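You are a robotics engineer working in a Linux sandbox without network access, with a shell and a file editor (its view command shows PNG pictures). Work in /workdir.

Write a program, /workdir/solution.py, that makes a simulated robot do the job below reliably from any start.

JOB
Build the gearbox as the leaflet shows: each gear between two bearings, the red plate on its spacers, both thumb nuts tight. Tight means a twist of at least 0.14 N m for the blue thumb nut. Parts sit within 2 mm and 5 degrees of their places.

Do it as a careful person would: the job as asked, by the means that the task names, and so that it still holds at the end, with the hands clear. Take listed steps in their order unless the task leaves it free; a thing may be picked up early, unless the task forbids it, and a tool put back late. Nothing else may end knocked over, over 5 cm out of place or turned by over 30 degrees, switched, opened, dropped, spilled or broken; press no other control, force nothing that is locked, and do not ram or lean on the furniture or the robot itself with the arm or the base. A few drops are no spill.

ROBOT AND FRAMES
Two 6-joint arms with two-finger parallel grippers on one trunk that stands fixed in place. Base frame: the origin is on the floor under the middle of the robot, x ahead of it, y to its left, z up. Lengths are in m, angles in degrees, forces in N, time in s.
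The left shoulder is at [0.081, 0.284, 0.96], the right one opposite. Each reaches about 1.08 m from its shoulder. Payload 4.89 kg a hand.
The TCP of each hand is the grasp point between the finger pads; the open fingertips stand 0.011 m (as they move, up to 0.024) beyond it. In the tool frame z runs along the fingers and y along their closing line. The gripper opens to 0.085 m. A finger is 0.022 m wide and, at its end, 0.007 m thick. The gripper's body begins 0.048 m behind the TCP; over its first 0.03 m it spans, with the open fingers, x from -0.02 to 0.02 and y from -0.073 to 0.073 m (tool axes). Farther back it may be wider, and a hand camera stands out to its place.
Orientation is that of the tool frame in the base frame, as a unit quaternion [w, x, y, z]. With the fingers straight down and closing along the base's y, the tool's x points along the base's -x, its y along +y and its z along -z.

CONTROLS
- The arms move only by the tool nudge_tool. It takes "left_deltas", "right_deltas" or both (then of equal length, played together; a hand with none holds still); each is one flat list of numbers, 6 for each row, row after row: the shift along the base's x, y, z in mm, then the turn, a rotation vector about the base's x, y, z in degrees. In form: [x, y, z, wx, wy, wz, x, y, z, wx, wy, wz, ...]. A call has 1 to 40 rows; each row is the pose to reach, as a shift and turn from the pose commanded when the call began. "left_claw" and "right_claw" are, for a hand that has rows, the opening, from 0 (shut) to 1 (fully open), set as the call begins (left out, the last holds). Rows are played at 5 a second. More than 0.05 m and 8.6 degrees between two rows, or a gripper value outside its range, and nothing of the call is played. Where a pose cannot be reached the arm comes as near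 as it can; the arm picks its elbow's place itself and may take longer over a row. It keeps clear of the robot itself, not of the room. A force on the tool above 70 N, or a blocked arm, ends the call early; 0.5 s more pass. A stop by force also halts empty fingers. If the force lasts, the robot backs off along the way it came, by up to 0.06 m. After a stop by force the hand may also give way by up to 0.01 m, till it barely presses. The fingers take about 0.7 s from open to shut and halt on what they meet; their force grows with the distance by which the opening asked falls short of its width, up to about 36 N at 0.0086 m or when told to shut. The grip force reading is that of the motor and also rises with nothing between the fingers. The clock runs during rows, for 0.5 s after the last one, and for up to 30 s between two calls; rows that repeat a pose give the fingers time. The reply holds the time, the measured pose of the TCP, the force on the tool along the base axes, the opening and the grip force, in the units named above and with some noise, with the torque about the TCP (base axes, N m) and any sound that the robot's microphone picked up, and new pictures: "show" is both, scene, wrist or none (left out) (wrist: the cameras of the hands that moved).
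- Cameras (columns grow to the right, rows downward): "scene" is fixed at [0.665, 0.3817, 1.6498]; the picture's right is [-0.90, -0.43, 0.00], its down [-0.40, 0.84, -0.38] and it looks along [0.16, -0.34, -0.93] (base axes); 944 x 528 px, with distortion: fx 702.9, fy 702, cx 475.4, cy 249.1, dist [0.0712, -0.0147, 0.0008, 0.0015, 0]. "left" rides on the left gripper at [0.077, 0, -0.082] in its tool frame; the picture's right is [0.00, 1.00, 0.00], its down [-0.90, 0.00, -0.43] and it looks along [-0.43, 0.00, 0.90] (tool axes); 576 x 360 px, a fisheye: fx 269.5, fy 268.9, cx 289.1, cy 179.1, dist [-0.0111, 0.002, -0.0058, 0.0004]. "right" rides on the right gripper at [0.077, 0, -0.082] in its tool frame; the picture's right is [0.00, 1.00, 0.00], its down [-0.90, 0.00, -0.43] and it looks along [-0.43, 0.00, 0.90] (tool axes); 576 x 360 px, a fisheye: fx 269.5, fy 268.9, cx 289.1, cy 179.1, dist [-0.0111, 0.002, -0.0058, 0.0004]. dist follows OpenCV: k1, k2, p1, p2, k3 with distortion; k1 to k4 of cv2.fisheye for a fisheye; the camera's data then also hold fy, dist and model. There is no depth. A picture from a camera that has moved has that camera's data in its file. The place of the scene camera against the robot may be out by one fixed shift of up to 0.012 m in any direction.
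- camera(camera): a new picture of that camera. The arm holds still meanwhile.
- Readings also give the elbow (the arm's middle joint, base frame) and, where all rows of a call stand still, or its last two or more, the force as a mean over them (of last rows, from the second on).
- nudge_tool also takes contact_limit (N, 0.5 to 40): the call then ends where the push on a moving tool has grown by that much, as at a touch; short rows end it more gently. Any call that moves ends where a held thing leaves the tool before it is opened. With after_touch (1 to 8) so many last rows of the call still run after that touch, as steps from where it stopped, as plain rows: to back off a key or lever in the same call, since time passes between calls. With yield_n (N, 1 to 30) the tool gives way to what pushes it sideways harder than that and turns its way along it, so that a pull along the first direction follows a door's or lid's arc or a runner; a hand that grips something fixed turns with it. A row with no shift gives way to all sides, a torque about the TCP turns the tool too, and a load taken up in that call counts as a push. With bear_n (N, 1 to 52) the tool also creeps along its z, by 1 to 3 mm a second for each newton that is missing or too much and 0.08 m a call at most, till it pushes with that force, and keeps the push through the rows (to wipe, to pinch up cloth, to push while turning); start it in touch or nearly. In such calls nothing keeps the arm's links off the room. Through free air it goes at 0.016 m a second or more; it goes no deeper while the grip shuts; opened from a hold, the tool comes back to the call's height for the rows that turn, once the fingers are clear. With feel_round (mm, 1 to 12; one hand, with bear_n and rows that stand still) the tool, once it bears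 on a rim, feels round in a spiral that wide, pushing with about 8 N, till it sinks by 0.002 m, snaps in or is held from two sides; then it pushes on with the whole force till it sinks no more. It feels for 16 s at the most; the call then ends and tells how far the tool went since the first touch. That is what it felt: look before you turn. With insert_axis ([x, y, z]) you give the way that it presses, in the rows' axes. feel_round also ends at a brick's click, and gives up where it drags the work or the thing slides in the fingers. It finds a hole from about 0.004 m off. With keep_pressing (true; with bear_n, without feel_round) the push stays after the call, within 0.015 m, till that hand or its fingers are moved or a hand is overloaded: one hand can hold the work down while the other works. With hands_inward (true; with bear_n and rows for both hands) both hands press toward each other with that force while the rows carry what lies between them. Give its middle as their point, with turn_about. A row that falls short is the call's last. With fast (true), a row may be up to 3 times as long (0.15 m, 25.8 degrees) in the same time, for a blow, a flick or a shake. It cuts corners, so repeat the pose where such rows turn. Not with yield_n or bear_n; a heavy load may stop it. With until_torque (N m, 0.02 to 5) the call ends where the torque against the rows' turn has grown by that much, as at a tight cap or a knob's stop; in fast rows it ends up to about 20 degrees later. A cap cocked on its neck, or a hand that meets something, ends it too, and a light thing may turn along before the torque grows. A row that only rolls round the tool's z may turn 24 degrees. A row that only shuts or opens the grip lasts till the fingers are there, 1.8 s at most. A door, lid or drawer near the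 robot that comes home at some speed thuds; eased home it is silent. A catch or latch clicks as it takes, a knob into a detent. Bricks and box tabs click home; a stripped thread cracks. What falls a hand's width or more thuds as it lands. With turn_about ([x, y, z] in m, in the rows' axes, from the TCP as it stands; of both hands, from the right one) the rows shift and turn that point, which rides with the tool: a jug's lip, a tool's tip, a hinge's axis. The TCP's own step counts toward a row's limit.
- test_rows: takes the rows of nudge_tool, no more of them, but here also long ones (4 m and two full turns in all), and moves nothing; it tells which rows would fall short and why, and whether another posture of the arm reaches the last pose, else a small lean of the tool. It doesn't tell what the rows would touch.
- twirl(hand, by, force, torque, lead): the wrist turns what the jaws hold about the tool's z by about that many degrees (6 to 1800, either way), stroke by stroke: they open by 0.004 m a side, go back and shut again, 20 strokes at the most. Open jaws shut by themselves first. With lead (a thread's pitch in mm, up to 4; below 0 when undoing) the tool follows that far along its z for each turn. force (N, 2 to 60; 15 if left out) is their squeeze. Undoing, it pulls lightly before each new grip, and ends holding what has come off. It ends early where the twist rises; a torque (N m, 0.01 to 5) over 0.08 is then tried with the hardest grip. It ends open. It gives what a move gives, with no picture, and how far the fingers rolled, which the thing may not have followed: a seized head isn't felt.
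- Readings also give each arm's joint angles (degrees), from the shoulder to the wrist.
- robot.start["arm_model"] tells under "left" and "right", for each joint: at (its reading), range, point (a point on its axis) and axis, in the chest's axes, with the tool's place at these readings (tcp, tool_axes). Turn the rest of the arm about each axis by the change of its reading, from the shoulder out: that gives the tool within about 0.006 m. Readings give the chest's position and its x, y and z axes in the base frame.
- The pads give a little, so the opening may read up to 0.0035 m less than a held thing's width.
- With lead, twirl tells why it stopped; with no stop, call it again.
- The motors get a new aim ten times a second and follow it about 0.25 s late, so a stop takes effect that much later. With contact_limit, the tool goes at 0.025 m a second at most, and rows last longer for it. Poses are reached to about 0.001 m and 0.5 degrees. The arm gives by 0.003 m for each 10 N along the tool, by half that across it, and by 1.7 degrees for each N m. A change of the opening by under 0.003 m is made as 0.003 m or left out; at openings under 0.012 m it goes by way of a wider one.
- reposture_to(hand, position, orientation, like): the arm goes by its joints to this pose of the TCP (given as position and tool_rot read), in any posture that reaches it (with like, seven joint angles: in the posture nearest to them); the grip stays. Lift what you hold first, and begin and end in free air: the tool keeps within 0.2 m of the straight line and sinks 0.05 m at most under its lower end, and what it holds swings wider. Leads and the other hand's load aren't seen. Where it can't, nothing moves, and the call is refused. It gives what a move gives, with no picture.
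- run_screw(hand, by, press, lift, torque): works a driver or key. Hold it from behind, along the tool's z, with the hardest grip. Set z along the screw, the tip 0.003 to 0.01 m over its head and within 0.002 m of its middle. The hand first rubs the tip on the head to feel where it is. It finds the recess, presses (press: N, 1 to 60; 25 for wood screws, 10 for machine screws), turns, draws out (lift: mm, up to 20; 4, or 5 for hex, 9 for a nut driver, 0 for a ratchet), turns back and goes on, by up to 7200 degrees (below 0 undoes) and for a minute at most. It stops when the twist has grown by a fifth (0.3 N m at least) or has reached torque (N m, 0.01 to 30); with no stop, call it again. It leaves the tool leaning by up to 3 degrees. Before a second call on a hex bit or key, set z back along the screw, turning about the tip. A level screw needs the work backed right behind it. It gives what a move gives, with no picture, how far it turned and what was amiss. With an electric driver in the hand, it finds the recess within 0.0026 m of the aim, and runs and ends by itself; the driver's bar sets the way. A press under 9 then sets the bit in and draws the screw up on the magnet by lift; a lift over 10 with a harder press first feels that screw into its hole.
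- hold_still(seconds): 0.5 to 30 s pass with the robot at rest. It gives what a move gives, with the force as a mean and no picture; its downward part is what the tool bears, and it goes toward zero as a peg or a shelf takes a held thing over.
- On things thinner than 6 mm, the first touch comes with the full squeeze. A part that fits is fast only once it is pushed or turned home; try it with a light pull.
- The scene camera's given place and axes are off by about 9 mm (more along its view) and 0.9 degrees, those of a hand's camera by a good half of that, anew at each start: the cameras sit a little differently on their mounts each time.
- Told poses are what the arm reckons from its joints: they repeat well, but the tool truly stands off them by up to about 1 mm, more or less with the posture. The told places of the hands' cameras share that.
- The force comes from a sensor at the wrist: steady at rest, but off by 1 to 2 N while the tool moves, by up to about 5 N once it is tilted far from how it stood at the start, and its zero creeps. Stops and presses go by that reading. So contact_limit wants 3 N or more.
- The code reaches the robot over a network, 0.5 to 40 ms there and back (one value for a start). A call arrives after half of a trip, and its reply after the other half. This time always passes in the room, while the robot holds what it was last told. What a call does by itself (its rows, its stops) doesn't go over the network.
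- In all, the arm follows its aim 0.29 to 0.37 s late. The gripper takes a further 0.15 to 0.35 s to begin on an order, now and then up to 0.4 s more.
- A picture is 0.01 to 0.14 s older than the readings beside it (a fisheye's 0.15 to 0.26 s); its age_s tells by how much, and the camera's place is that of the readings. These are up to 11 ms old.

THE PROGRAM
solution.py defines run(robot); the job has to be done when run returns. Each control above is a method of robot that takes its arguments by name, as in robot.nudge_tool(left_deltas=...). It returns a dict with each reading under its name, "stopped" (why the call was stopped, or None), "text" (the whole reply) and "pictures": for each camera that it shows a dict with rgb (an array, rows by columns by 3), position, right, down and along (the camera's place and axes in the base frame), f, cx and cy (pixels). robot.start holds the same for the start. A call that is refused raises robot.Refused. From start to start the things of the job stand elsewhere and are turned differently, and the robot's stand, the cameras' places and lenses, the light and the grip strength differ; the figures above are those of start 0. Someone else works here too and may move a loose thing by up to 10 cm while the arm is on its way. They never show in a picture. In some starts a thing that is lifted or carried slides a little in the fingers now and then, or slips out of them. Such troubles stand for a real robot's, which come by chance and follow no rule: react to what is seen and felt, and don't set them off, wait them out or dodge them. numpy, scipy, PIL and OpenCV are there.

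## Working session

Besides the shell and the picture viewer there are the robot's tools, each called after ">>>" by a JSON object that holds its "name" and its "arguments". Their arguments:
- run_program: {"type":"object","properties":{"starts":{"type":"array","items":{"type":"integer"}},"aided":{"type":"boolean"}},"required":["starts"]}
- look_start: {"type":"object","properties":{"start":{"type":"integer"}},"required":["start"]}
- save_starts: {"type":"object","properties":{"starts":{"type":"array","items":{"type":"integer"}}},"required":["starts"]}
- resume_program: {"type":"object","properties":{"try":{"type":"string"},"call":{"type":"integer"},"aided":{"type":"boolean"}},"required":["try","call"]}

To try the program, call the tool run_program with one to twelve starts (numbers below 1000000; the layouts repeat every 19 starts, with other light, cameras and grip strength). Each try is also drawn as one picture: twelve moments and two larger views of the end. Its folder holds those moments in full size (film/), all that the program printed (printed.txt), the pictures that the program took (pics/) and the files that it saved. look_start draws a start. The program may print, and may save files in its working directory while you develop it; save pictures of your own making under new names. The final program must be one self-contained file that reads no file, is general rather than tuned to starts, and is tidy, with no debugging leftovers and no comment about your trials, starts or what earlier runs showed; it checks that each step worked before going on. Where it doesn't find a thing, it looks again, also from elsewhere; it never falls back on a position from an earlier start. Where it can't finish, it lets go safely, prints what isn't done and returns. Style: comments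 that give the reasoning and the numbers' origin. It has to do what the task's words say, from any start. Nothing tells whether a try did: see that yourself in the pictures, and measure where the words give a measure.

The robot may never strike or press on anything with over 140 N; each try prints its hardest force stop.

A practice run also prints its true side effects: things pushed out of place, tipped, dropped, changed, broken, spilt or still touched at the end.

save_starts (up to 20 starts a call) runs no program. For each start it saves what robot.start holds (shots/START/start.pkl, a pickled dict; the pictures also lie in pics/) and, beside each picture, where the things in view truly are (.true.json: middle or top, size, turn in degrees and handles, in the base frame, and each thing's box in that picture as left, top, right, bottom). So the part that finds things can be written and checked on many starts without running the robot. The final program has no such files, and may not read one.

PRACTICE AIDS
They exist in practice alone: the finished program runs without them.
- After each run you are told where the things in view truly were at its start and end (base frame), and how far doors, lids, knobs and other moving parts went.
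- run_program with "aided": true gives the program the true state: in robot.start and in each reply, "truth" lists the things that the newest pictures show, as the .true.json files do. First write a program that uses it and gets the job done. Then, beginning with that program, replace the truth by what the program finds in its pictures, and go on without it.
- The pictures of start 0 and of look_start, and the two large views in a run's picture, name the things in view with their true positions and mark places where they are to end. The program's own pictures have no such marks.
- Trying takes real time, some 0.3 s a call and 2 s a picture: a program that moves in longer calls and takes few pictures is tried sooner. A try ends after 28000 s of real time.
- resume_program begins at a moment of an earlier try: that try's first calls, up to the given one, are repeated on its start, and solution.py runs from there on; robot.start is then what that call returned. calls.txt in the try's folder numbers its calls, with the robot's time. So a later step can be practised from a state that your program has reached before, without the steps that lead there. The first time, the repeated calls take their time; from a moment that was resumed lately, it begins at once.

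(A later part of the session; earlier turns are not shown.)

```bash
cd /workdir && cat src/20_kit.py
```

```text
# ---------------------------------------------------------------- the kit (sizes measured on its parts)

def column(x, y, radius, bottom, top):
    """Corners of an upright prism around a circle (mm)."""
    ring = radius * heading(np.arange(16) * np.pi / 8) + [x, y, 0]
    return MM * np.vstack([ring + bottom * UP, ring + top * UP])


class Flat:
    """A plate-like thing.  Its frame lies in the middle of its top face, y along its length.
    wall: the height of the side under its first outline, where that has the top's colour."""

    def __init__(self, name, edges, blocks=(), radius=None, usual=None, wall=0.0):
        self.name, self.rows, self.blocks = name, np.vstack(edges), blocks
        self.radius, self.usual = radius, usual  # as for Round
        self.walls = wall * (np.arange(len(self.rows)) < len(edges[0]))

    def edges(self, eye):
        """Where a wall faces the eye, its foot is the edge that shows."""
        rows = self.rows.copy()
        rows[:, 2] -= self.walls * (np.sum(rows[:, OUTWARD] * (eye - rows[:, POINT]), 1) > 0)
        return rows


class Round:
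    """A turned part.  Its frame lies in the middle of its body, z along its axis.  Sizes in mm.

    body: radius and half height of the cylinder that is gripped.
    stub: radius, bottom and top of a shaft or collar.
    rims: silhouettes of cylinders as they show in a cue: radius, bottom, top, cue, weight.
    rings: circles on the upper end: radius, height, cue, weight.
    under: those on the lower end, if the part has a right way up.
    usual: what match() gives for a clear sight of it.
    """

    def __init__(self, name, body, rims, rings, usual, stub=None, under=None):
        self.name, self.usual, self.either_way = name, usual, under is None
        self.radius, self.half = mm(*body)
        cylinders = [(body[0], -body[1], body[1])] + [stub] * bool(stub)
        self.cylinders = MM * np.array(cylinders)
        self.blocks = [column(0, 0, *cylinder) for cylinder in cylinders]
        self.rims = [(mm(r, bottom, top), circle(np.zeros(3), r * MM, cue, weight))
                     for r, bottom, top, cue, weight in rims]
        self.ends = [[circle(h * MM * UP, r * MM, cue, weight) for r, h, cue, weight in end]
                     for end in (rings, under or [(r, -h, *rest) for r, h, *rest in rings])]

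    def edges(self, eye):
        aside, bearing = np.hypot(*eye[:2]), np.arctan2(eye[1], eye[0])
        slant = np.arctan2(aside, abs(eye[2]))
        rows = list(self.ends[int(eye[2] < 0)]) if slant < 70 * DEG else []
        for (radius, bottom, top), ring in self.rims:
            # A face's edge is silhouette where just one of face and wall is seen.
            rim = [ring[(ring[:, OUTWARD] @ eye > radius) != (face * (eye[2] - z) > 0)] + z * np.eye(11)[2]
                   for face, z in ((1, top), (-1, bottom))]
            count = int((top - bottom) * np.sin(slant) / (2.5 * MM))
            if aside > radius and count:
                heights = bottom + (np.arange(count) + 0.5) / count * (top - bottom)
                rim += [outline(radius * out + np.outer(heights, UP), UP, out, *ring[0, CUE:])
                        for out in heading(bearing + np.arccos(radius / aside) * np.array([-1, 1]))]
            rim = np.vstack(rim)
            if radius < self.radius - 2 * MM:  # a collar or shaft shows only beside the body
                level = (eye[2] - np.sign(top) * self.half) / (eye[2] - rim[:, 2:3] + 1e-9)
                rim = rim[np.linalg.norm((eye + level * (rim[:, POINT] - eye))[:, :2], axis=1) > self.radius]
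            rows.append(rim)
        return np.vstack(rows)

    def rest_height(self, axis=UP):
        """Height of its frame over a level surface that the part touches."""
        return (self.cylinders[:, :1] * np.hypot(axis[0], axis[1]) - self.cylinders[:, 1:] * axis[2]).max()


class Thing:
    def __init__(self, kind, centre, frame):
        self.kind, self.centre, self.frame = kind, centre, frame

    def point(self, local):
        return self.centre + local @ self.frame.T

    def blocks(self):
        return [self.point(block) for block in self.kind.blocks]

    def quality(self, views):
        """How well the views bear it out: 1 is usual, and an outline put anywhere gets up to a half."""
        return match(views, self.kind, self.centre, self.frame) / self.kind.usual

    def is_like(self, other):
        return self.kind is other.kind and np.linalg.norm(self.centre - other.centre) < self.kind.radius


def shaft_ends(radius):
    return [(radius, 9, 16, ANY, 1), (radius, -16, -9, ANY, 1)]


SMALL_BEARING = Round("small bearing", (11, 4), [(11, -4, 4, ANY, 0.3)],
                      [(8.9, 4, WARM, 1), (5.8, 4, WARM, -1)], 0.72)
LARGE_BEARING = Round("large bearing", (14, 4), [(14, -4, 4, ANY, 0.3)],
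                      [(11.9, 4, WARM, -1), (7.8, 4, WARM, 1)], 0.75)
SMALL_GEAR = Round("small gear", (13.5, 6), [(14.2, -6, 6, WARM, -1), *shaft_ends(3.6)],
                   [(1.8, 16, LIGHT, 1), (6.1, 7.5, WARM, 1)], 0.74, stub=(4, -16, 16))
MEDIUM_GEAR = Round("medium gear", (18.5, 6), [(20.8, -6, 6, BUSY, -1), *shaft_ends(3.6)],
                    [(1.8, 16, LIGHT, 1.5), (4, 16, LIGHT, -1), (7.3, 9, BUSY, -1), (17.5, 6, BUSY, 1)],
                    0.48, stub=(4, -16, 16))
# The large gear is dark, but a lamp's sheen can make it brighter than the board.
LARGE_GEAR = Round("large gear", (26.5, 6), [(27.4, -6, 6, LIGHT, 0.5), (27.4, -6, 6, ANY, 0.5), *shaft_ends(5.6)],
                   [(2.9, 16, LIGHT, 1), (5.9, 16, LIGHT, -1)], 0.63, stub=(6, -16, 16))
SPACER = Round("spacer", (7, 14), [(6.7, -14, 14, LIGHT, 1)], [(3.1, 14, LIGHT, 0.7)], 0.74)
NUT = Round("thumb nut", (11, 5), [(10.9, -5, 5, LIGHT, 0.6), (10.6, -5, 5, WARM, 0.6), (6.2, -9, -5, WARM, 1.5)],
            [(3, 5, LIGHT, 1)], 0.75, stub=(6.2, -9, 5), under=[(3, -9, ANY, 1), (6.2, -9, ANY, 0.4)])

SHAFTS = {"large": -32.5, "medium": 12.9, "small": 45.75}  # mm along the base plate
POSTS, POST_HEIGHT = (-76, 76), 49
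POCKETS = [(y, 14 if size == "large" else 11) for size, y in SHAFTS.items()]  # place, radius

BOARD_TOP, BOARD_THICKNESS = 0.748, 8 * MM  # the height is a first guess; a touch measures it
BOARD = Flat("board", [rectangle(mm(150, 280), 5 * MM, WARM, step=0.012)],
             [box((-150, 150), (-280, 280), (-8, 0))])
# Built into the board: rails under the red plate, stands for the gears, pegs for the spacers.
FIXTURES = Flat("fixtures", [BOARD.rows],
                [box((-115, -55), (y - 4, y + 4), (0, 8)) for y in (-62, 62)]
                + [column(85, y, r, 0, 10) for y, r in ((-170, 10), (155, 8), (225, 8))]
                + [column(-75, y, 2.5, 0, 14) for y in (-160, -220)])

BASE_THICKNESS = 8 * MM
SCREW_SPOTS = MM * grid((-24, 24), (-66, 66), [0.5])
SCREW = Flat("screw", [circle(np.zeros(3), 2.6 * MM, LIGHT)])
SCREWS = [circle(spot, 2.6 * MM, LIGHT) for spot in SCREW_SPOTS]
BASE = Flat("base plate",
            [rectangle(mm(33, 88), 12 * MM, ANY), *SCREWS,
             *[circle(mm(0, y, 3), (r + 3) * MM, ANY) for y, r in POCKETS]],
            [box((-33, 33), (-88, 88), (-8, 0)), *[column(0, y, r + 4, 0, 4) for y, r in POCKETS],
             *[column(0, y, 3.5, 0, POST_HEIGHT) for y in POSTS]])

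# For aiming: only the screws and the long sides, which look the same from either end.
BASE_MARKS = Flat("base plate", [*SCREWS, BASE.rows[np.abs(BASE.rows[:, 0]) == 33 * MM][::3]], usual=0.6)

PLATE_TOP = 37  # over the base plate, when it lies on the spacers
PLATE = Flat("red plate",
             [rectangle(mm(22, 88), 12 * MM, RED, -1),
              *[circle(mm(0, y, 0), (r - 2.3) * MM, RED) for y, r in POCKETS],
              *[circle(mm(0, y, 0), 3.6 * MM, RED) for y in POSTS]],
             [box((-22, 22), (-88, 88), (-9, 0))], radius=22 * MM, usual=0.7, wall=9 * MM)


# ---------------------------------------------------------------- what stands where

class Terrain:
    """A height map, one cell a millimetre, of the table and the things given."""

    ORIGIN, CELLS = np.array([0.35, -0.8]), (950, 1600)

    def __init__(self, board, things):
        # Hands travel above this height, 8 mm over a nut that sits loose on its post.
        self.floor = board.centre[2] + BASE_THICKNESS + (POST_HEIGHT + 16) * MM
        self.heights = np.full(self.CELLS, board.centre[2] - BOARD_THICKNESS, np.float32)
        # Keep out behind the board, where the leaflet leans back at up to 70 degrees, and
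        # half a metre to either side, where a wall or other things may stand.
        blocks = [board.point(box((178 + h / 2.75, 900), (-900, 900), [h + 12])) for h in range(0, 300, 10)]
        blocks += [board.point(box((-200, 900), (500 * side, 900 * side), [300])) for side in (-1, 1)]
        blocks += [block for thing in (board, *things) for block in thing.blocks()]
        for block in sorted(blocks, key=lambda b: b[:, 2].max()):
            cells = np.int32(np.round((block[:, :2] - self.ORIGIN) / MM))[:, ::-1].copy()
            cv2.fillConvexPoly(self.heights, cv2.convexHull(cells), float(block[:, 2].max()))
        self.grown = {0: self.heights}

    def height(self, points, margin=0):
        """The highest top within margin (whole mm) of each point."""
        if margin not in self.grown:
            disc = cv2.getStructuringElement(cv2.MORPH_ELLIPSE, (2 * margin + 1,) * 2)
            self.grown[margin] = cv2.dilate(self.heights, disc)
        cells = np.int32((points[..., :2] - self.ORIGIN) / MM + 0.5).clip(0, np.array(self.CELLS) - 1)
        return self.grown[margin][cells[..., 0], cells[..., 1]]

    def gap(self, points, margin):
        """Least height of the points over the map, taken over the last but one axis."""
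        return (points[..., 2] - self.height(points, margin)).min(-1)


# ---------------------------------------------------------------- finding parts

def leaning(tilt, count):
    """Frames whose axes lean by tilt degrees, towards so many sides."""
    return list(turn(tilt * DEG * heading(np.arange(count) * 2 * np.pi / count)))


# How a loose part may lie, in steps of about 15 degrees.
UPRIGHT, UPSIDE_DOWN, LYING = leaning(0, 1), leaning(180, 1), leaning(90, 24)
PROPPED = [frame for tilt, count in ((15, 6), (30, 12), (45, 17), (60, 20), (75, 23))
           for frame in leaning(tilt, count)]


def nearest_views(views, point, count=4):
    return sorted((view for view in views if view.shows(point)),
                  key=lambda view: np.linalg.norm(view.eye - point))[:count]


def scan(views, kind, centre, frame, shifts):
    """A coarse match() for many shifts of one pose."""
    total, seen = np.zeros(len(shifts)), 5.0
    for view in views:
        probe = Probe(view, kind, centre, frame)
        moved = view.project(centre + shifts) - view.project(centre)
        total += probe.agreement(moved[:, None], soft=True).sum(1)
        seen += probe.seen
    return total / seen


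def locate(views, kind, near, ground):
    """The round part that best explains the views within about 12 mm of near, and how well.
    A less likely way to lie has to fit clearly better than a likelier one."""
    shifts = MM * grid(range(-12, 13, 2), range(-12, 13, 2), (-8, -4, 0, 4, 8))
    floor = np.r_[near[:2], ground.height(near)]

    def best(frames, freedoms):
        tries = []
        for frame in frames:
            centre = floor + kind.rest_height(frame[:, 2]) * UP
            scores = scan(views, kind, centre, frame, shifts)
            tries.append((scores.max(), centre + shifts[scores.argmax()], frame))
        tries.sort(key=lambda t: -t[0])
        parts = [Thing(kind, *refine(views, kind, centre, frame, freedoms)) for _, centre, frame in tries[:4]]
        return max(((part, part.quality(views)) for part in parts), key=lambda pair: pair[1])

    part, quality = best(UPRIGHT, FREE[:3])
    if not kind.either_way:
        others = [(UPSIDE_DOWN, FREE[:3]), (LYING, LEVEL), (PROPPED + [f @ DOWN for f in PROPPED], FREE)]
    else:
        others = [(LYING[:12], LEVEL), (UPRIGHT + PROPPED, FREE)] if quality < 0.9 else [(UPRIGHT, FREE)]
    for frames, freedoms in others:
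        other, better = best(frames, freedoms)
        if better > quality + 0.08:
            part, quality = other, better
    return part, quality


def candidates(views, kind, frames, ground, middles):
    """Places within 3 cm of the middles that look most like the part in one of the frames, best first."""
    tile = MM * grid(np.arange(-28.75, 30, 2.5), np.arange(-28.75, 30, 2.5), [0])
    spots, scores = [], []
    for middle in middles:
        points, near = middle + tile, nearest_views(views, middle)
        points[:, 2] = ground.height(points) + kind.rest_height(frames[0][:, 2])
        spots.append(points)
        scores.append(np.max([scan(near, kind, middle, frame, points - middle) for frame in frames], 0))
    spots, scores = np.vstack(spots), np.concatenate(scores)
    while scores.max() > 0:
        spot = spots[scores.argmax()]
        yield spot
        scores[np.linalg.norm((spots - spot)[:, :2], axis=1) < kind.radius + 6 * MM] = 0


def locate_held(view, part):
    """The part in the fingers, given how it was gripped.  Between the pads it can only slide in
    their plane and swing about the closing line; a slide along the line of sight does not show."""
    closing = view.frame[:, 1]
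    across = unit(np.cross(closing, part.centre - view.eye))
    freedoms = np.array([[*across, 0, 0, 0], [0, 0, 0, *closing]])
    shifts = np.outer(np.arange(-12, 12.5, 0.5) * MM, across)
    tries = []
    for swing in np.arange(-45, 46, 5) * DEG:
        frame = turn(swing * closing) @ part.frame
        scores = scan([view], part.kind, part.centre, frame, shifts)
        tries.append((scores.max(), part.centre + shifts[scores.argmax()], frame))
    tries.sort(key=lambda t: -t[0])
    first, *others = [Thing(part.kind, *refine([view], part.kind, centre, frame, freedoms))
                      for _, centre, frame in [(0, part.centre, part.frame), *tries[:3]]]
    best = max(others, key=lambda thing: thing.quality([view]))
    return best if best.quality([view]) > first.quality([view]) + 0.15 else first
```

```bash
cd /workdir && cat src/30_arm.py src/40_plan.py
```

```text
# ---------------------------------------------------------------- one arm

TOUCH = 6.0  # N: well over the 2 N that the wrist's sensor is off by while it moves


class Arm:
    """Moves one hand to absolute poses, knows what it can reach and takes its pictures."""

    def __init__(self, robot, name):
        self.robot, self.name = robot, name
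        self.side = 1 if name == "left" else -1
        self.offset = np.zeros(3)  # added to its readings, so that both arms agree on places
        self.held = None  # the part in the fingers, as a Thing in the tool frame
        self._measure_links(robot.start)
        self._read(robot.start)
        # The camera in the tool frame: as told for now, calibrated later.
        told = robot.start["pictures"][name]
        axes = self.frame.T @ np.array([told["right"], told["down"], told["along"]]).T
        self.camera_axes = Rotation.from_matrix(axes).as_matrix()
        self.camera_at = self.frame.T @ (np.array(told["position"]) - self.place)

    def _measure_links(self, start):
        model = start["arm_model"][self.name]
        point, axis = np.array(model["point"]), np.array(model["axis"])
        across = axis[1]

        def flat(v):
            return np.linalg.norm(v - (v @ across) * across)

        self.shoulder = point[0] + start["chest position"]
        self.stretch = flat(point[3] - point[1]) + flat(point[4] - point[3])
        self.sidestep = (point[5] - point[0]) @ across
        self.wrist_link = abs((point[6] - point[5]) @ axis[5])
        self.hand_length = abs((np.array(model["tcp"]) - point[5]) @ axis[6])

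    def _read(self, reply):
        w, x, y, z = reply[self.name + "_tool_rot"]
        self.place = reply[self.name + "_position"] + self.offset
        self.frame = Rotation.from_quat([x, y, z, w]).as_matrix()
        self.opening, self.squeeze = reply[self.name + "_finger_gap"], reply[self.name + "_grip_force"]
        self.reply = reply

    def _call(self, control, **options):
        """Use one of the robot's controls.  Returns why it stopped early, or None."""
        try:
            self._read(control(**options))
        except self.robot.Refused as why:
            raise Trouble(f"a call for the {self.name} arm was refused: {why}") from why
        return self.reply["stopped"]

    def posture(self, place, frame):
        """Shoulder pan, wrist roll, spare reach and the wrist's joints for (stacks of) poses."""
        along = frame[..., 2]
        outer = place - self.hand_length * along
        rel = outer - self.shoulder
        pan = (np.arctan2(rel[..., 1], rel[..., 0])
               - np.arcsin(self.sidestep / np.hypot(rel[..., 0], rel[..., 1])))
        across = heading(pan + np.pi / 2)
        link = unit(np.cross(along, across))
        inner = outer - self.wrist_link * link
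        forearm = inner - self.sidestep * across
        spare = self.stretch - np.linalg.norm(forearm - self.shoulder, axis=-1)
        spare = np.where(np.abs(np.sum(along * across, -1)) < 0.94, spare, -1.0)  # wrist singularity
        roll = np.arctan2(np.sum(frame[..., 1] * link, -1), -np.sum(frame[..., 0] * link, -1))
        return pan, -roll, spare, np.stack([outer, inner, forearm], -2)

    def spare_reach(self, place, frame):
        """How far the elbow is from straight (m); negative too beyond the roll joint's range."""
        _, roll, spare, _ = self.posture(place, frame)
        return np.where(np.abs(roll) < 165 * DEG, spare, -1.0)

    def clearance(self, terrain, place, frame):
        """Height over the terrain of the hand's body and of the wrist, whose joints are 65 mm round."""
        wrist = self.posture(place, frame)[3]
        return np.minimum(terrain.gap(carried(HAND, place, frame), 12), terrain.gap(wrist, 12) - 0.065)

    def _unwound(self, place, frame):
        """Yaw and swing, with the yaw counted the way that the roll joint has to go."""
        pan, roll, _, _ = self.posture(place, frame)
        yaw, swing = yaw_and_swing(frame)
        return pan + roll + wrap(yaw - pan - roll), swing

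    def leg(self, start, end, step):
        """Poses from start to end, eased at both ends and within a row's limits."""
        (yaw0, swing0), (yaw1, swing1) = self._unwound(*start), self._unwound(*end)
        angle = np.linalg.norm(swing1 - swing0) + abs(yaw1 - yaw0)
        count = int(max(1, np.ceil(np.linalg.norm(end[0] - start[0]) / step - 1e-6),
                        np.ceil(angle / (8.3 * DEG))))
        speeds = np.r_[0.5, np.ones(count - 1), 0.5] if count > 2 and step > 0.01 else np.ones(count)
        return [(start[0] + s * (end[0] - start[0]),
                 tool_frame(yaw0 + s * (yaw1 - yaw0), swing0 + s * (swing1 - swing0)))
                for s in np.cumsum(speeds) / speeds.sum()]

    def move(self, *stops, step=0.045, settle=0, opening=None, show="none", **options):
        """Go through (place, frame) stops in straight legs, in as few calls as the limits allow.
        Rows count from the measured pose, so each move makes up for what the last one missed."""
        poses, last = [], (self.place, self.frame)
        for stop in stops:
            poses += [last] * bool(poses) + self.leg(last, stop, step)
            last = stop
        poses += [last] * settle
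        claw = {} if opening is None else {self.name + "_claw": float(min(opening / FULL_OPENING, 1))}
        while poses:
            rows = [np.r_[(p - self.place) / MM, turn_between(self.frame, f) / DEG] for p, f in poses[:40]]
            rows = list(itertools.takewhile(lambda row: np.linalg.norm(row[3:]) < 168, rows))
            poses = poses[len(rows):]
            if self._call(self.robot.nudge_tool, show="none" if poses else show, **claw, **options,
                          **{self.name + "_deltas": np.ravel(rows).tolist()}):
                break
        return self.reply["stopped"]

    def go(self, *stops, **options):
        """As move, where nothing should be met."""
        stopped = self.move(*stops, **options)
        if stopped:
            raise Trouble(f"the {self.name} arm was stopped: {stopped}")

    def ease(self, place, frame):
        """Go among the parts, slowly enough to give up at a light touch."""
        if (self.move((place, frame), step=5 * MM, settle=1, contact_limit=TOUCH)
                or np.linalg.norm(self.place - place) > 2.5 * MM):
            raise Trouble(f"the {self.name} hand met something on its way")

    def feel(self, place, frame):
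        """Go down until something is touched, and tell how far above place that was.
        The contact limit acts only when the aim is some 5 mm past the touch, a firm push.
        Near place the aim stays shallower, and a touch shows as the hand falling short of it."""
        for depth in mm(2.5, 5, 7.5):
            stopped = self.move((place - depth * UP, frame), step=MM, contact_limit=TOUCH)
            rise = (self.place - place)[2]
            if stopped:
                break
            if rise + depth > 1.2 * MM:  # in free air poses are reached to about 1 mm
                self.go((self.place + (rise + depth) * UP, self.frame))  # takes the push off
                break
        return rise

    def grip(self, opening):
        self.go((self.place, self.frame), opening=opening, settle=1)

    def grips(self, kind):
        """Whether the shut fingers have that part's width, which reads up to 3.5 mm too small."""
        return -4.5 * MM < self.opening - 2 * kind.radius < 2 * MM

    def look(self, *stops, **options):
        """Go there and take a picture; two still rows let it catch up with the readings."""
        self.go(*stops, settle=2, show="wrist", **options)
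        return View(self.reply["pictures"][self.name], self)

    def screw(self, turns, pitch, **options):
        """Turn what is between the fingers, two and a half turns to a call at most.
        Tells whether it ended because the torque asked for was reached."""
        calls, place, frame = int(np.ceil(abs(turns) / 2.5)), self.place, self.frame
        for _ in range(calls):
            stopped = self._call(self.robot.twirl, hand=self.name, by=float(360 * turns / calls),
                                 lead=float(np.sign(turns) * pitch / MM), **options)
            if "torque" in (stopped or ""):
                return True
            # The hand wanders by half a millimetre in a call, and would take the work along.
            self.go((np.r_[place[:2], self.place[2]], frame))
        return False

    def correct(self, by):
        self.offset, self.place = self.offset + by, self.place + by

    def in_hand(self):
        """The held part in the base frame."""
        return Thing(self.held.kind, self.place + self.frame @ self.held.centre, self.frame @ self.held.frame)

    def lifted(self, place, frame, floor):
        """The same pose, raised until the hand and what it holds are above floor."""
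        points = np.vstack([HAND, *finger_blocks(0.02), *finger_blocks(FULL_OPENING),
                            *(self.held.blocks() if self.held else [])])
        return place + max(0.0, floor - carried(points, place, frame)[:, 2].min()) * UP, frame

    def route(self, terrain, place, frame):
        """Stops that lead up over the parts, across, and to just above the pose.  If the straight way
        swings the hand into something or out of reach, it goes higher or nearer the body."""
        floor = terrain.floor
        start, end = self.lifted(self.place, self.frame, floor), self.lifted(place, frame, floor)
        for rise, back in (0, 0), (0.03, 0), (0.03, 0.04), (0.06, 0.06), (0.1, 0.1):
            vias = [(p + rise * UP - back * unit(p - self.shoulder), f) for p, f in (start, end)]
            poses = self.leg(*vias, 0.02)
            places, frames = np.array([p for p, _ in poses]), np.array([f for _, f in poses])
            if (all(self.lifted(p, f, floor - 5 * MM)[0][2] == p[2] for p, f in poses)
                    and self.posture(places, frames)[2].min() > 0
                    and self.clearance(terrain, places, frames).min() > 0):
                break
        stops, last = [], (self.place, self.frame)
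        for stop in start, *vias, end:
            if np.linalg.norm(stop[0] - last[0]) > MM or not np.allclose(stop[1], last[1]):
                stops.append(stop)
                last = stop
        return stops[:-1] + [end]

    def viewpoint(self, terrain, target, yaws, distance=0.17, slant=25 * DEG, tilt=0.0):
        """A pose from which the camera sees target, at the first of the yaws that serves.
        The fingers lean away from the shoulder as far as the reach demands."""
        ray = np.array([-np.sin(slant), 0, np.cos(slant)])
        outward = np.cross(heading(self.posture(target, DOWN)[0]), UP)
        for more, yaw in itertools.product(np.arange(0, 50, 5) * DEG, yaws):
            frame = tool_frame(yaw, outward * (tilt + more))
            place, _ = self.lifted(target - frame @ (self.camera_at + distance * ray), frame, terrain.floor)
            if self.spare_reach(place, frame) > 0.01 and self.clearance(terrain, place, frame) > 0:
                return place, frame
        return None


def calibrate(arm, views, guess, felt):
    """Find how the camera really sits on the hand, from the base plate's four screws as seen from
    several sides.  guess is within 3 cm of the plate; felt tells that its height is exact."""
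    yaw, sightings = yaw_of(guess.frame), []
    for view in views:
        base, _ = find_flat(view, BASE, guess.centre, (0.03, 0.03), yaw + np.arange(-3, 4) * DEG,
                            MM, rises=mm(-16, -8, 0, 8, 16), freedoms=FREE)
        for spot in SCREW_SPOTS:
            pose = refine([view], SCREW, base.point(spot), base.frame, SLIDING)
            if match([view], SCREW, *pose) > 0.25:
                sightings.append((view, spot, view.project(pose[0])))
    told_at, told_axes = arm.camera_at, arm.camera_axes

    def base_for(x):
        return Thing(BASE, guess.centre + x[6:9] * MM, turn((yaw + x[9] * DEG) * UP))

    def misses(x):
        """Pixel errors; then the told mount, trusted to about 5 mm and half a degree."""
        arm.camera_at, arm.camera_axes = told_at + x[:3] * MM, told_axes @ turn(x[3:6] * DEG)
        errors = [view.project(base_for(x).point(spot)) - pixel for view, spot, pixel in sightings]
        return np.r_[np.ravel(errors), x[:3] / 30, x[3:6] / 3, x[8] * 5 * felt]

    x = least_squares(misses, np.zeros(10), loss="soft_l1", f_scale=0.4).x
    if np.sum(np.linalg.norm(misses(x)[:-7].reshape(-1, 2), axis=1) < 1.2) < 3 * len(views):
        arm.camera_at, arm.camera_axes = told_at, told_axes
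        raise Trouble("the base plate's screws were not seen well enough")
    return base_for(x)


# ---------------------------------------------------------------- choosing a grip

# A step of the leaflet.  y and z: where the part's frame ends, in mm on the base plate.
# engage: how many mm above that it first meets what it goes onto.
# slack: within so many mm of home it is past all that it can land on, and may be let go.
# grips, best first: a point so many mm up from the fingertips goes so many mm over that frame.
Step = collections.namedtuple("Step", "kind y z engage slack grips")

BEARINGS = {"large": LARGE_BEARING, "medium": SMALL_BEARING, "small": SMALL_BEARING}
# The medium gear goes in first: it has a neighbour on either side, 0.4 and 0.9 mm away.
GEARS = {"medium": MEDIUM_GEAR, "small": SMALL_GEAR, "large": LARGE_GEAR}
STEPS = (
    # A lower bearing is held by its upper half, since the pocket's rim is 4 mm high.
    [Step(kind, SHAFTS[size], 4, 4, 2, ((2, 2.3), (1, 2.5))) for size, kind in BEARINGS.items()]
    + [Step(kind, SHAFTS[size], 17, 12, 3, ((6, 0.5), (4, 2), (0, 1))) for size, kind in GEARS.items()]
    + [Step(kind, SHAFTS[size], 30, 7, 3, ((4, 2.5), (2, 2.3), (1, 2.5))) for size, kind in BEARINGS.items()]
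    + [Step(SPACER, y, 14, POST_HEIGHT, 35, ((8, 4), (4, 6), (-0.5, 1))) for y in POSTS]
    + [Step(PLATE, 0, PLATE_TOP, POST_HEIGHT - 28, 2.5, ((5, -4), (4, -2.5)))]
    # A nut drops 6 mm down the post before it meets the thread, and then takes six turns.
    + [Step(NUT, y, POST_HEIGHT + 3, 6, 3, ((6, 1.5), (3, 1.5), (0, 1))) for y in POSTS])

# A pose of the tool at a part.  early: how far above it the fingertips may land on something.
Stance = collections.namedtuple("Stance", "cost place frame opening early")
Plan = collections.namedtuple("Plan", "cost arm hold pick put goal final")
NOWHERE = Stance(np.inf, None, None, None, None)


@functools.lru_cache(maxsize=None)
def finger_points(width, opening):
    """The space that the fingers sweep between these openings: pads closely, linkage coarsely."""
    wide, shut = finger_blocks(opening), finger_blocks(width)
    return np.vstack([spread(block, 4 * MM) for block in (*wide[:4], *shut[:2])]
                     + [spread(block, 9 * MM) for block in wide[4:]])


def hold_for(kind, lean, bite, at, spin=0.0):
    """A part in the tool frame.  With a positive lean the camera's side of the hand is raised."""
    frame = (turn(spin * UP) @ DOWN @ turn([0, lean, 0])).T
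    return Thing(kind, (tip_reach(2 * kind.radius) - bite * MM) * UP - at * MM * frame[:, 2], frame)


def best_stance(arm, terrain, hold, thing, spares, earlies=(0.0,), square=False):
    """The roomiest tool pose that has the held part where thing is.  A round part may be turned
    about its axis.  spares: how much wider than it the fingers open."""
    frames = thing.frame[None]
    if isinstance(hold.kind, Round):
        axis = thing.frame[:, 2]
        level = np.arctan2(axis[1], axis[0])  # start from a turn with a level closing line
        frames = (turn(np.arccos(np.clip(axis[2], -1, 1)) * heading(level + np.pi / 2))
                  @ turn(np.outer(level + np.arange(0, 360, 10) * DEG, UP)))
        if hold.kind.either_way:
            frames = np.vstack([frames, frames @ DOWN])
    tools = frames @ hold.frame.T
    places = thing.centre - tools @ hold.centre
    lift = terrain.floor - np.vstack(thing.blocks())[:, 2].min()
    spare = np.minimum(arm.spare_reach(places, tools), arm.spare_reach(places + lift * UP, tools))
    usable = (spare > 4 * MM) & (tools[:, 2, 2] < -0.25)
    places, tools, spare = places[usable], tools[usable], spare[usable]
    # A bent elbow, little roll and a level closing line are better; so is closing across the
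    # base plate, where its ends and screws are in sight.
    costs = (0.7 * (spare < 0.015) + 0.15 * np.abs(arm.posture(places, tools)[1])
             + 4 * np.abs(tools[:, 2, 1]) + square * 2 * np.abs(tools[:, :, 1] @ thing.frame[:, 1]))
    costs[arm.clearance(terrain, places, tools) < 5 * MM] = np.inf
    best, width = NOWHERE, 2 * hold.kind.radius
    for (narrow, spare), early in itertools.product(enumerate(spares), earlies):
        points = carried(finger_points(width, width + spare), places + early * UP, tools)
        room = np.select([terrain.gap(points, margin) > 0.7 * MM for margin in (7, 4, 2)], [0, 1, 3], np.inf)
        total = costs + room + narrow + 0.5 * early / MM
        if len(total) and total.min() < best.cost:
            i = total.argmin()
            best = Stance(total[i], places[i], tools[i], width + spare, early)
    return best


def best_plan(arms, terrain, step, part, goals, final):
    """The best way to take part to one of the goals with one grip, or None.  Leaning the hand
    about its closing line gains reach and lets it set a lying part upright."""
    best = None
    spins = (-np.pi / 2, np.pi / 2) if part.kind is PLATE else (0.0,)
    for lean in sorted(range(-30, 91, 5), key=abs):
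        for (rank, grip), spin, (second, arm) in itertools.product(
                enumerate(step.grips), spins, enumerate(arms)):
            cost = abs(lean) / 8 + rank + 0.3 * second
            if best and cost >= best.cost:
                continue
            hold = hold_for(part.kind, lean * DEG, *grip, spin)
            pick = best_stance(arm, terrain, hold, part, mm(12, 6))
            for goal in goals if pick.cost < np.inf else []:
                put = best_stance(arm, terrain, hold, goal, mm(7),
                                  mm(0, 1.5) if final else mm(0, 2, 5), square=final)
                if cost + pick.cost + put.cost < (best.cost if best else np.inf):
                    best = Plan(cost + pick.cost + put.cost, arm, hold, pick, put, goal, final)
    return best


def free_spots(arms, terrain, board, count=3):
    """Bare places on the board with room for the fingers, within the reach of both arms if may be."""
    bare = np.abs(terrain.heights - board.centre[2]) < 0.5 * MM
    room = cv2.distanceTransform(np.uint8(bare), cv2.DIST_L2, 3) * MM
    spots = board.point(MM * grid(range(-120, 121, 10), range(-250, 251, 10), [0]))
    cells = np.int32((spots[:, :2] - terrain.ORIGIN) / MM)
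    reach = np.min([arm.posture(spots + 0.1 * UP, DOWN[None])[2] for arm in arms], 0)
    merit = np.minimum(room[cells[:, 0], cells[:, 1]], 0.045) + 0.3 * np.minimum(reach, 0.03)
    for _ in range(count):
        spot = spots[merit.argmax()]
        merit[np.linalg.norm(spots - spot, axis=1) < 0.06] = -np.inf
        yield spot
```

```bash
cd /workdir && cat src/50_job.py
```

```text
# ---------------------------------------------------------------- the job

# The most distinct parts are looked for first; what they cover is then left out of the pictures.
SEARCH_ORDER = (SMALL_GEAR, LARGE_BEARING, NUT, SMALL_BEARING, LARGE_GEAR, SPACER, MEDIUM_GEAR)
# Where to try again, in mm along the tool's x and y, when a part lands on a rim.  The pads centre
# it along y, so x is the more doubtful; the chamfers take up about 1 mm.
PECKS = ((0, 0), (-1, 0), (1, 0), (0, 1), (0, -1), (-2, 0), (2, 0), (-1, 1), (-1, -1), (1, 1), (1, -1))
# Grip force (N) against the twist to tighten with (N m).  That is over the 0.14 asked for by
# more than the sensor's error, under the 0.009 for each newton at which the fingers slip, and
# well under the 0.35 at which the whole loose gearbox turns along.
TWISTS = (20, 30), (0.17, 0.22)
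PITCH, THREAD = 1 * MM, 6 * MM  # the posts' thread, and how far a nut runs down it
PATIENCE = 8  # troubles in a row, and a quarter of those in all, before giving up


class Job:
    def __init__(self, robot):
        self.arms = [Arm(robot, "right"), Arm(robot, "left")]  # the one last used comes first
        self.board = self.base = None
        self.loose = []  # parts that lie about, as last seen
        self.doubts = []  # parts that a close look did not bear out
        self.placed, self.tightened = [], []  # steps
        self.surveys = self.troubles = 0
        self.underway = False  # a part has been picked up, and is not yet known to be anywhere

    # ------------------------------------------------------------ what is where

    def goal(self, step):
        return Thing(step.kind, self.base.point(mm(0, step.y, step.z)), self.base.frame)

    def built(self):
        return [self.goal(step) for step in self.placed]

    def ground(self):
        """What a loose part can rest on."""
        return Terrain(self.board, [self.base, *self.built()])

    def terrain(self, but=None):
        fixtures = Thing(FIXTURES, self.board.centre, self.board.frame)
        return Terrain(self.board, [fixtures, self.base, *self.built(),
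                                    *(part for part in self.loose if part is not but)])

    # ------------------------------------------------------------ getting about

    def route(self, arm, place, frame):
        """Stops to above a pose.  The other arm first makes room."""
        if arm is not self.arms[0]:
            self.park(self.arms[0])
            self.arms.reverse()
        return arm.route(self.terrain(), place, frame)

    def park(self, arm):
        """Back over the table's edge on its own side, clear of the other arm's work."""
        place = np.array([0.52, 0.35 * arm.side, 1.03])
        arm.go(*(arm.route(self.terrain(), place, DOWN) if self.base else [(place, DOWN)]))

    def view(self, arm, target, yaws, **options):
        """A picture of target from the first of the yaws that can be reached, in a list; or none."""
        pose = arm.viewpoint(self.terrain(), target, yaws, **options)
        opening = None if arm.held else FULL_OPENING
        return [arm.look(*self.route(arm, *pose), opening=opening)] if pose else []

    def side_view(self, arm, target, yaw, **options):
        """The same from a quarter turn round, whichever way the wrist has more room."""
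        pan = arm.posture(target, DOWN)[0]
        yaws = sorted((yaw - np.pi / 2, yaw + np.pi / 2), key=lambda y: abs(wrap(y - pan)))
        return self.view(arm, target, yaws, **options)

    def lift(self, arm, **options):
        arm.go(arm.lifted(arm.place, arm.frame, Terrain(self.board, []).floor), **options)

    def release(self, arm, opening):
        arm.grip(opening)
        arm.held = None
        self.lift(arm)

    # ------------------------------------------------------------ getting ready

    def prepare(self):
        """Find the board and the base plate, and calibrate both hands on that."""
        self.park(self.arms[1])
        arm = self.arms[0]
        for x, y in (0.72, -0.03), (0.70, -0.15), (0.66, 0.08):  # 0.35 m up, the camera sees it all
            view = arm.look((np.array([x, y, 1.02]), DOWN), opening=FULL_OPENING)
            self.board, _ = find_flat(view, BOARD, np.array([0.8, 0, BOARD_TOP]), (0.15, 0.25),
                                      np.arange(-30, 31, 1.5) * DEG, 3 * MM)
            self.base, score = find_flat(view, BASE, self.board.centre + BASE_THICKNESS * UP,
                                         (0.17, 0.25), np.arange(0, 360, 4) * DEG, 2 * MM)
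            try:
                if score < 0.2:
                    raise Trouble("the base plate is not in sight")
                self.base = self.calibrate(arm)
                break
            except Trouble as trouble:
                print("looking again:", trouble)
        else:
            raise Trouble("the base plate was not found")
        self.board, _ = find_flat(view, BOARD, np.r_[self.board.centre[:2], self.base.centre[2] - BASE_THICKNESS],
                                  (0.05, 0.05), yaw_of(self.board.frame) + np.arange(-3, 4) * DEG, 3 * MM)
        other = self.arms[1]
        self.persist(lambda: other.correct(self.base.centre - self.calibrate(other).centre))

    def calibrate(self, arm):
        """Calibrate the arm's camera.  Returns the base plate as that arm measures it."""
        target, quarter = self.base.centre, arm.side * np.pi / 2
        views = (self.view(arm, target, [-quarter], slant=20 * DEG)
                 + self.view(arm, target, [0.0], tilt=24 * DEG)
                 + self.view(arm, target, [quarter], slant=20 * DEG))
        told = arm.camera_at, arm.camera_axes
        base = calibrate(arm, views, self.base, felt=False)
        # Pictures leave the height a millimetre in doubt, so the shut fingers feel for it,
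        # on a bare strip beside the pockets.
        frame = tool_frame(yaw_of(base.frame) % np.pi - np.pi / 2)
        spot = min((base.point(mm(x, y, 0)) for x in (-27, 27) for y in (-45, 45)),
                   key=lambda spot: np.linalg.norm(spot - arm.shoulder)) + tip_reach(0) * UP
        arm.go(*self.route(arm, spot, frame), opening=0)
        arm.ease(spot + 8 * MM * UP, frame)
        rise = arm.feel(spot, frame)
        self.lift(arm)
        if abs(rise) > 3.5 * MM:
            raise Trouble("the base plate was not felt where it was seen")
        arm.camera_at, arm.camera_axes = told
        return calibrate(arm, views, Thing(BASE, base.centre + rise * UP, base.frame), felt=True)

    # ------------------------------------------------------------ looking

    def survey(self):
        """Photograph the board and its surroundings, each time from another side, and list the parts."""
        yaw = (0, 50, -50)[self.surveys % 3] * DEG
        self.surveys += 1
        views = []
        for arm in list(self.arms):
            for x, y in (-130, 80), (0, 80), (120, 80), (120, 240), (0, 240), (-130, 240):
                views += self.view(arm, self.board.point(mm(x, y * arm.side, 0)), [yaw, 0.0],
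                                   distance=0.22, slant=12 * DEG)
        self.recognise(views)

    def recognise(self, views):
        wanted = collections.Counter(step.kind for step in STEPS if step not in self.placed)
        self.board = Thing(BOARD, *refine(views, BOARD, self.board.centre, self.board.frame, FLAT))
        self.loose = []
        if wanted[PLATE]:
            finds = [find_flat(view, PLATE, self.board.centre + 17 * MM * UP, (0.2, 0.25),
                               np.arange(0, 360, 6) * DEG, 3 * MM)[0]
                     for view in nearest_views(views, self.board.centre)]
            plate = max(finds, key=lambda find: match(views, PLATE, find.centre, find.frame))
            self.loose.append(Thing(PLATE, *refine(views, PLATE, plate.centre, plate.frame, LEVEL)))
        parts = [*self.built(), *self.loose]
        for kind in filter(wanted.get, SEARCH_ORDER):
            for view in views:
                view.erase(parts)
            parts = self.search(views, kind, wanted[kind])
            self.loose += parts

    def search(self, views, kind, count):
        """The likeliest parts of a kind, on the board or up to 12 cm off it, short of the leaflet."""
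        ground, finds = self.ground(), []
        middles = self.board.point(MM * grid(range(-210, 181, 60), range(-390, 391, 60), [0]))
        for frames in UPRIGHT, LYING[:12]:
            for spot in itertools.islice(candidates(views, kind, frames, ground, middles), count + 2):
                part, quality = locate(nearest_views(views, spot), kind, spot, ground)
                doubt = 0.25 * sum(map(part.is_like, self.doubts)) + 0.1 * (tilt_of(part.frame) > 60 * DEG)
                finds.append((part, quality - doubt))
            best = {}
            for part, quality in sorted(finds, key=lambda find: -find[1]):
                if quality > 0.4 and len(best) < count and not any(map(part.is_like, best)):
                    best[part] = quality
            if sum(quality > 0.75 for quality in best.values()) == count:
                break
        return list(best)

    def inspect(self, arm, part, yaw):
        """Measure a part from two sides, last from where it will be gripped."""
        views = self.side_view(arm, part.centre, yaw) + self.view(arm, part.centre, [yaw, 0.0])
        if not views:
            raise Trouble(f"the {part.kind.name} can't be looked at")
        if part.kind is PLATE:
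            yaws = yaw_of(part.frame) + (np.arange(-6, 7, 2)[:, None] + [0, 180]).ravel() * DEG
            seen, _ = find_flat(views[-1], PLATE, part.centre, (0.02, 0.02), yaws, MM)
            seen = Thing(PLATE, *refine(views, PLATE, seen.centre, seen.frame, FREE))
            if tilt_of(seen.frame) < 2 * DEG:
                seen.frame = turn(yaw_of(seen.frame) * UP)
        else:
            ground = self.ground()
            seen, _ = locate(views, part.kind, part.centre, ground)
            # What it rests on tells its height better than the pictures do.
            rest = ground.height(seen.centre) + part.kind.rest_height(seen.frame[:, 2])
            if abs(seen.centre[2] - rest) < 1.5 * MM:
                seen.centre[2] = rest
        if seen.quality(views) < 0.6 or seen.quality(views[-1:]) < 0.3:
            self.doubts.append(part)
            raise Trouble(f"the {part.kind.name} is not where it was seen")
        return seen

    def track_base(self, arm, view):
        """The base plate lies loose, so it is measured anew before each part goes on: in this
        view, or else in one from higher up, where it is also searched for farther off."""
        covered = any(step.kind is PLATE for step in self.placed)
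        marks, whole = (PLATE, PLATE) if covered else (BASE_MARKS, BASE)
        rise = covered * PLATE_TOP * MM * UP
        cover = [part for part in self.built() if part.kind is NUT or not covered]

        def fit(view, centre, frame):
            view = view.without(cover + ([arm.in_hand()] if arm.held else []))
            seen = Thing(marks, *refine([view], marks, centre, frame, FLAT))
            return seen if seen.quality([view]) > 0.5 else None

        was = self.base.centre + rise, self.base.frame
        seen = fit(view, *was)
        for view in [] if seen else self.view(arm, was[0], [0.0], distance=0.24, slant=12 * DEG):
            yaws = yaw_of(self.base.frame) + np.arange(-40, 41, 2) * DEG
            rough, _ = find_flat(view, whole, was[0], (0.11, 0.11), yaws, 1.5 * MM)
            seen = fit(view, *was) or fit(view, rough.centre, rough.frame)
        if not seen:
            raise Trouble("the base plate is not seen")
        self.base = Thing(BASE, seen.centre - rise, seen.frame)

    def resight(self, arm, frame):
        """Track the base plate in a picture of its own, with the hand turned like frame."""
        for view in self.view(arm, self.base.centre + 20 * MM * UP, [yaw_and_swing(frame)[0], 0.0]):
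            self.track_base(arm, view)

    def is_home(self, step):
        """Whether a part is in its place.  A second view is taken before saying no."""
        if step.kind in (SPACER, NUT):  # hard to see on a post, but plain to feel
            arm, stance = self.upright_stance(step)
            self.reach_for(arm, stance)
            there = arm.grips(step.kind)
            self.release(arm, stance.opening)
            return there
        arm = self.arms[0]
        yaw, views = yaw_and_swing(arm.frame)[0], []
        for second in False, True:
            target = self.goal(step).centre
            more = self.side_view(arm, target, yaw) if second else self.view(arm, target, [yaw, 0.0])
            if more and step in self.placed:
                self.track_base(arm, more[0])
            goal, views = self.goal(step), views + more
            seen = Thing(step.kind, *refine(views, step.kind, goal.centre, goal.frame,
                                            FREE[:3] if len(views) > 1 else SLIDING))
            if seen.quality(views) > 0.5 and np.linalg.norm(seen.centre - goal.centre) < 2 * MM:
                return True
        return False

    # ------------------------------------------------------------ handling

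    def plan(self, step, part):
        """Straight to its place if one grip can do that.  Else to a free spot for a new grip:
        upright or, failing that, lying."""
        terrain = self.terrain(but=part)
        plan = best_plan(self.arms, terrain, step, part, [self.goal(step)], True)
        for frames in () if part.kind is PLATE else (UPRIGHT, LYING[::6]):
            plan = plan or best_plan(self.arms, terrain, step, part,
                                     self.rests(part.kind, frames, terrain), False)
        return plan

    def rests(self, kind, frames, terrain):
        """Where a part can be put aside.  The red plate goes back on its rails."""
        if kind is PLATE:
            return [Thing(PLATE, self.board.point(mm(-85, 0, 17)), self.base.frame)]
        return [Thing(kind, spot + kind.rest_height(frame[:, 2]) * UP, frame)
                for spot in free_spots(self.arms, terrain, self.board) for frame in frames]

    def choose(self, step):
        """A part for this step and a plan for it, after a survey if none is known.  One that has
        fallen on the base plate comes first, as it is in the way; then the handiest."""
        if not any(part.kind is step.kind for part in self.loose):
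            self.survey()
        parts = [part for part in self.loose if part.kind is step.kind]
        plans = [(plan, part) for part in parts for plan in [self.plan(step, part)] if plan]
        if not plans:
            self.doubts += parts
            raise Trouble(f"no {step.kind.name} was found that can be gripped")
        return min(plans, key=lambda pair: (
            np.any(np.abs((pair[1].centre - self.base.centre) @ self.base.frame)[:2] > mm(40, 95)),
            not pair[0].final, pair[0].cost))

    def upright_stance(self, step):
        """An arm and a pose to grip a part on a post, with the hand as upright as it can be."""
        terrain = Terrain(self.board, [self.base, *(self.goal(s) for s in self.placed if s is not step)])
        for lean in (0,) if step.kind is NUT else (0, -15, -30):
            hold = hold_for(step.kind, lean * DEG, *step.grips[0])
            arm, stance = min(((arm, best_stance(arm, terrain, hold, self.goal(step), mm(10)))
                               for arm in self.arms), key=lambda pair: pair[1].cost + 0.5 * (pair[0] is not self.arms[0]))
            if stance is not NOWHERE:
                return arm, stance
        raise Trouble(f"the {step.kind.name}'s place is out of reach")

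    def reach_for(self, arm, stance):
        """Come straight down to the pose and shut the fingers there."""
        arm.go(*self.route(arm, stance.place, stance.frame), opening=stance.opening)
        arm.ease(stance.place, stance.frame)
        arm.go((stance.place, stance.frame), opening=0, settle=2)

    def pick(self, plan, part):
        arm, stance = plan.arm, plan.pick
        self.reach_for(arm, stance)
        if not arm.grips(part.kind):
            self.release(arm, stance.opening)
            raise Trouble(f"the fingers did not close on the {part.kind.name}")
        arm.held, self.underway = plan.hold, True
        self.loose.remove(part)
        arm.ease(stance.place + 15 * MM * UP, stance.frame)  # gently off a stand or peg

    def check_hold(self, arm, view):
        """Make sure that the part is still as it was gripped.  Pictures of a well held part are
        off by up to 1.3 mm and 8 degrees."""
        kind, expected = arm.held.kind, arm.in_hand()
        if not arm.grips(kind):
            raise Trouble(f"the {kind.name} slipped out of the fingers")
        seen = locate_held(view, expected)
        if seen.quality([view]) > 0.45 and (np.linalg.norm(seen.centre - expected.centre) > 2 * MM
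                                            or np.linalg.norm(turn_between(seen.frame, expected.frame)) > 11 * DEG):
            arm.held = Thing(kind, (seen.centre - arm.place) @ arm.frame, arm.frame.T @ seen.frame)
            raise Trouble(f"the {kind.name} slid in the fingers")

    def fit(self, plan, step):
        """Take the held part to its place and let it down until it is felt to be home."""
        arm, put = plan.arm, plan.put
        view = arm.look(*self.route(arm, put.place, put.frame))
        self.check_hold(arm, view)
        if step.kind is not PLATE:  # which hides the base plate
            self.track_base(arm, view)
        frame = self.base.frame @ plan.goal.frame.T @ put.frame
        home = self.goal(step).centre - frame @ arm.held.centre
        if np.linalg.norm((home - arm.place)[:2]) > 4 * MM:
            arm.go(*self.route(arm, home, frame))
        for x, y in PECKS:
            place = home + (x * np.cross(frame[:, 1], UP) + y * frame[:, 1]) * MM
            arm.ease(place + (step.engage + 4) * MM * UP, frame)
            short = arm.feel(place, frame)
            if short < -4 * MM or not arm.grips(step.kind):
                break
            if short < max(step.slack * MM, put.early + 1.2 * MM):
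                return self.release(arm, put.opening)
        raise Trouble(f"the {step.kind.name} did not go in")

    def set_down(self, arm, put, rest):
        arm.go(*self.route(arm, put.place, put.frame))
        arm.feel(put.place, put.frame)
        self.loose.append(rest)
        self.release(arm, put.opening)

    def put_aside(self, arm):
        """Stand the held part on a free spot; or, if that can't be done, lay it down as it hangs."""
        terrain = self.terrain()
        put, rest = min(((best_stance(arm, terrain, arm.held, rest, mm(7), mm(0, 2, 5, 12)), rest)
                         for rest in self.rests(arm.held.kind, UPRIGHT, terrain)), key=lambda pair: pair[0].cost)
        if put is NOWHERE:
            put = Stance(0, rest.centre - arm.frame @ arm.held.centre, arm.frame, arm.opening + 7 * MM, 0)
        self.set_down(arm, put, rest)

    def recover(self):
        """Empty the hand and raise it."""
        arm = self.arms[0]
        if arm.held:
            arm.grip(0)
            if arm.grips(arm.held.kind):
                self.lift(arm, step=5 * MM)
                return self.put_aside(arm)
        self.release(arm, arm.opening + 7 * MM)

    def persist(self, action):
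        """Do something; after trouble start it again, trusting nothing that was seen before."""
        for attempt in range(PATIENCE):
            try:
                if attempt:
                    self.recover()
                    self.loose = []
                return action()
            except Trouble as trouble:
                print("trouble:", trouble)
                self.troubles += 1
                if self.troubles > 4 * PATIENCE:
                    break
        raise Trouble("it failed too often")

    # ------------------------------------------------------------ the steps

    def place(self, step):
        """Fetch a part and fit it, with new grips on the way if need be."""
        if self.underway:  # the last try may have shifted the base plate, or dropped the part home
            if step.kind is not PLATE:
                self.resight(self.arms[0], DOWN)
            if self.is_home(step):
                self.underway = False
                return self.placed.append(step)
        for _ in range(4):
            plan, part = self.choose(step)
            if step.kind is PLATE:
                self.resight(plan.arm, plan.put.frame)
            seen = self.inspect(plan.arm, part, yaw_and_swing(plan.pick.frame)[0])
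            self.loose[self.loose.index(part)] = seen
            plan = self.plan(step, seen)
            if not plan:
                raise Trouble(f"the {step.kind.name} can't be gripped as it lies")
            self.pick(plan, seen)
            if plan.final:
                break
            self.set_down(plan.arm, plan.put, plan.goal)
        else:
            raise Trouble(f"no grip takes the {step.kind.name} to its place")
        self.fit(plan, step)
        self.placed.append(step)
        if step.kind is not NUT and not self.is_home(step):  # a nut is felt for when it is tightened
            self.placed.remove(step)
            raise Trouble(f"the {step.kind.name} is not in its place")
        self.underway = False

    def grip_nut(self, step):
        """Grip a nut on its post with the hand upright.  Returns the arm, and how far the nut
        still is from the plate, which the shut fingers first feel on its top."""
        arm, stance = self.upright_stance(step)
        offset = stance.place - self.goal(step).centre
        self.resight(arm, stance.frame)
        centre = self.goal(step).centre
        top = centre + (NUT.half + tip_reach(0)) * UP
        arm.go(*self.route(arm, top, stance.frame), opening=0)
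        rise = arm.feel(top, stance.frame)
        self.lift(arm)
        self.reach_for(arm, stance._replace(place=centre + offset + rise * UP))
        if not arm.grips(NUT):
            self.placed.remove(step)
            raise Trouble("the thumb nut is not on its post")
        return arm, THREAD + rise

    def tighten(self, step):
        """Screw a nut down.  It counts as tight when it is felt to be on the plate and then
        stands the twist once more."""
        stiff = False
        for _ in range(4):
            arm, left = self.grip_nut(step)
            down, twist = left < 1.5 * MM, float(np.interp(arm.squeeze, *TWISTS))
            if stiff and not down:  # it jammed on its way: back it off by a turn
                arm.screw(-1, PITCH)
            stiff = arm.screw(max(left / PITCH, 0) + 0.2, PITCH, torque=twist)
            self.lift(arm)
            if down and stiff:
                return self.tightened.append(step)
        raise Trouble("the thumb nut did not screw down")

    def undone(self):
        """What is left to do, in order: a method and its step."""
        return ([(self.place, step) for step in STEPS if step not in self.placed]
                + [(self.tighten, step) for step in STEPS if step.kind is NUT and step not in self.tightened])

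    def advance(self):
        method, step = self.undone()[0]
        method(step)


def run(robot):
    job = Job(robot)
    try:
        job.prepare()
        while job.undone():
            job.persist(job.advance)
    except Trouble as trouble:
        print("giving up:", trouble)
    try:
        if job.undone() and job.base:
            job.recover()
        job.park(job.arms[0])
    except Trouble as trouble:
        print("the hand could not be taken clear:", trouble)
    undone = [f"{method.__name__} {step.kind.name}" for method, step in job.undone()]
    print("not done: " + ", ".join(undone) if undone else "the gearbox is built")
```

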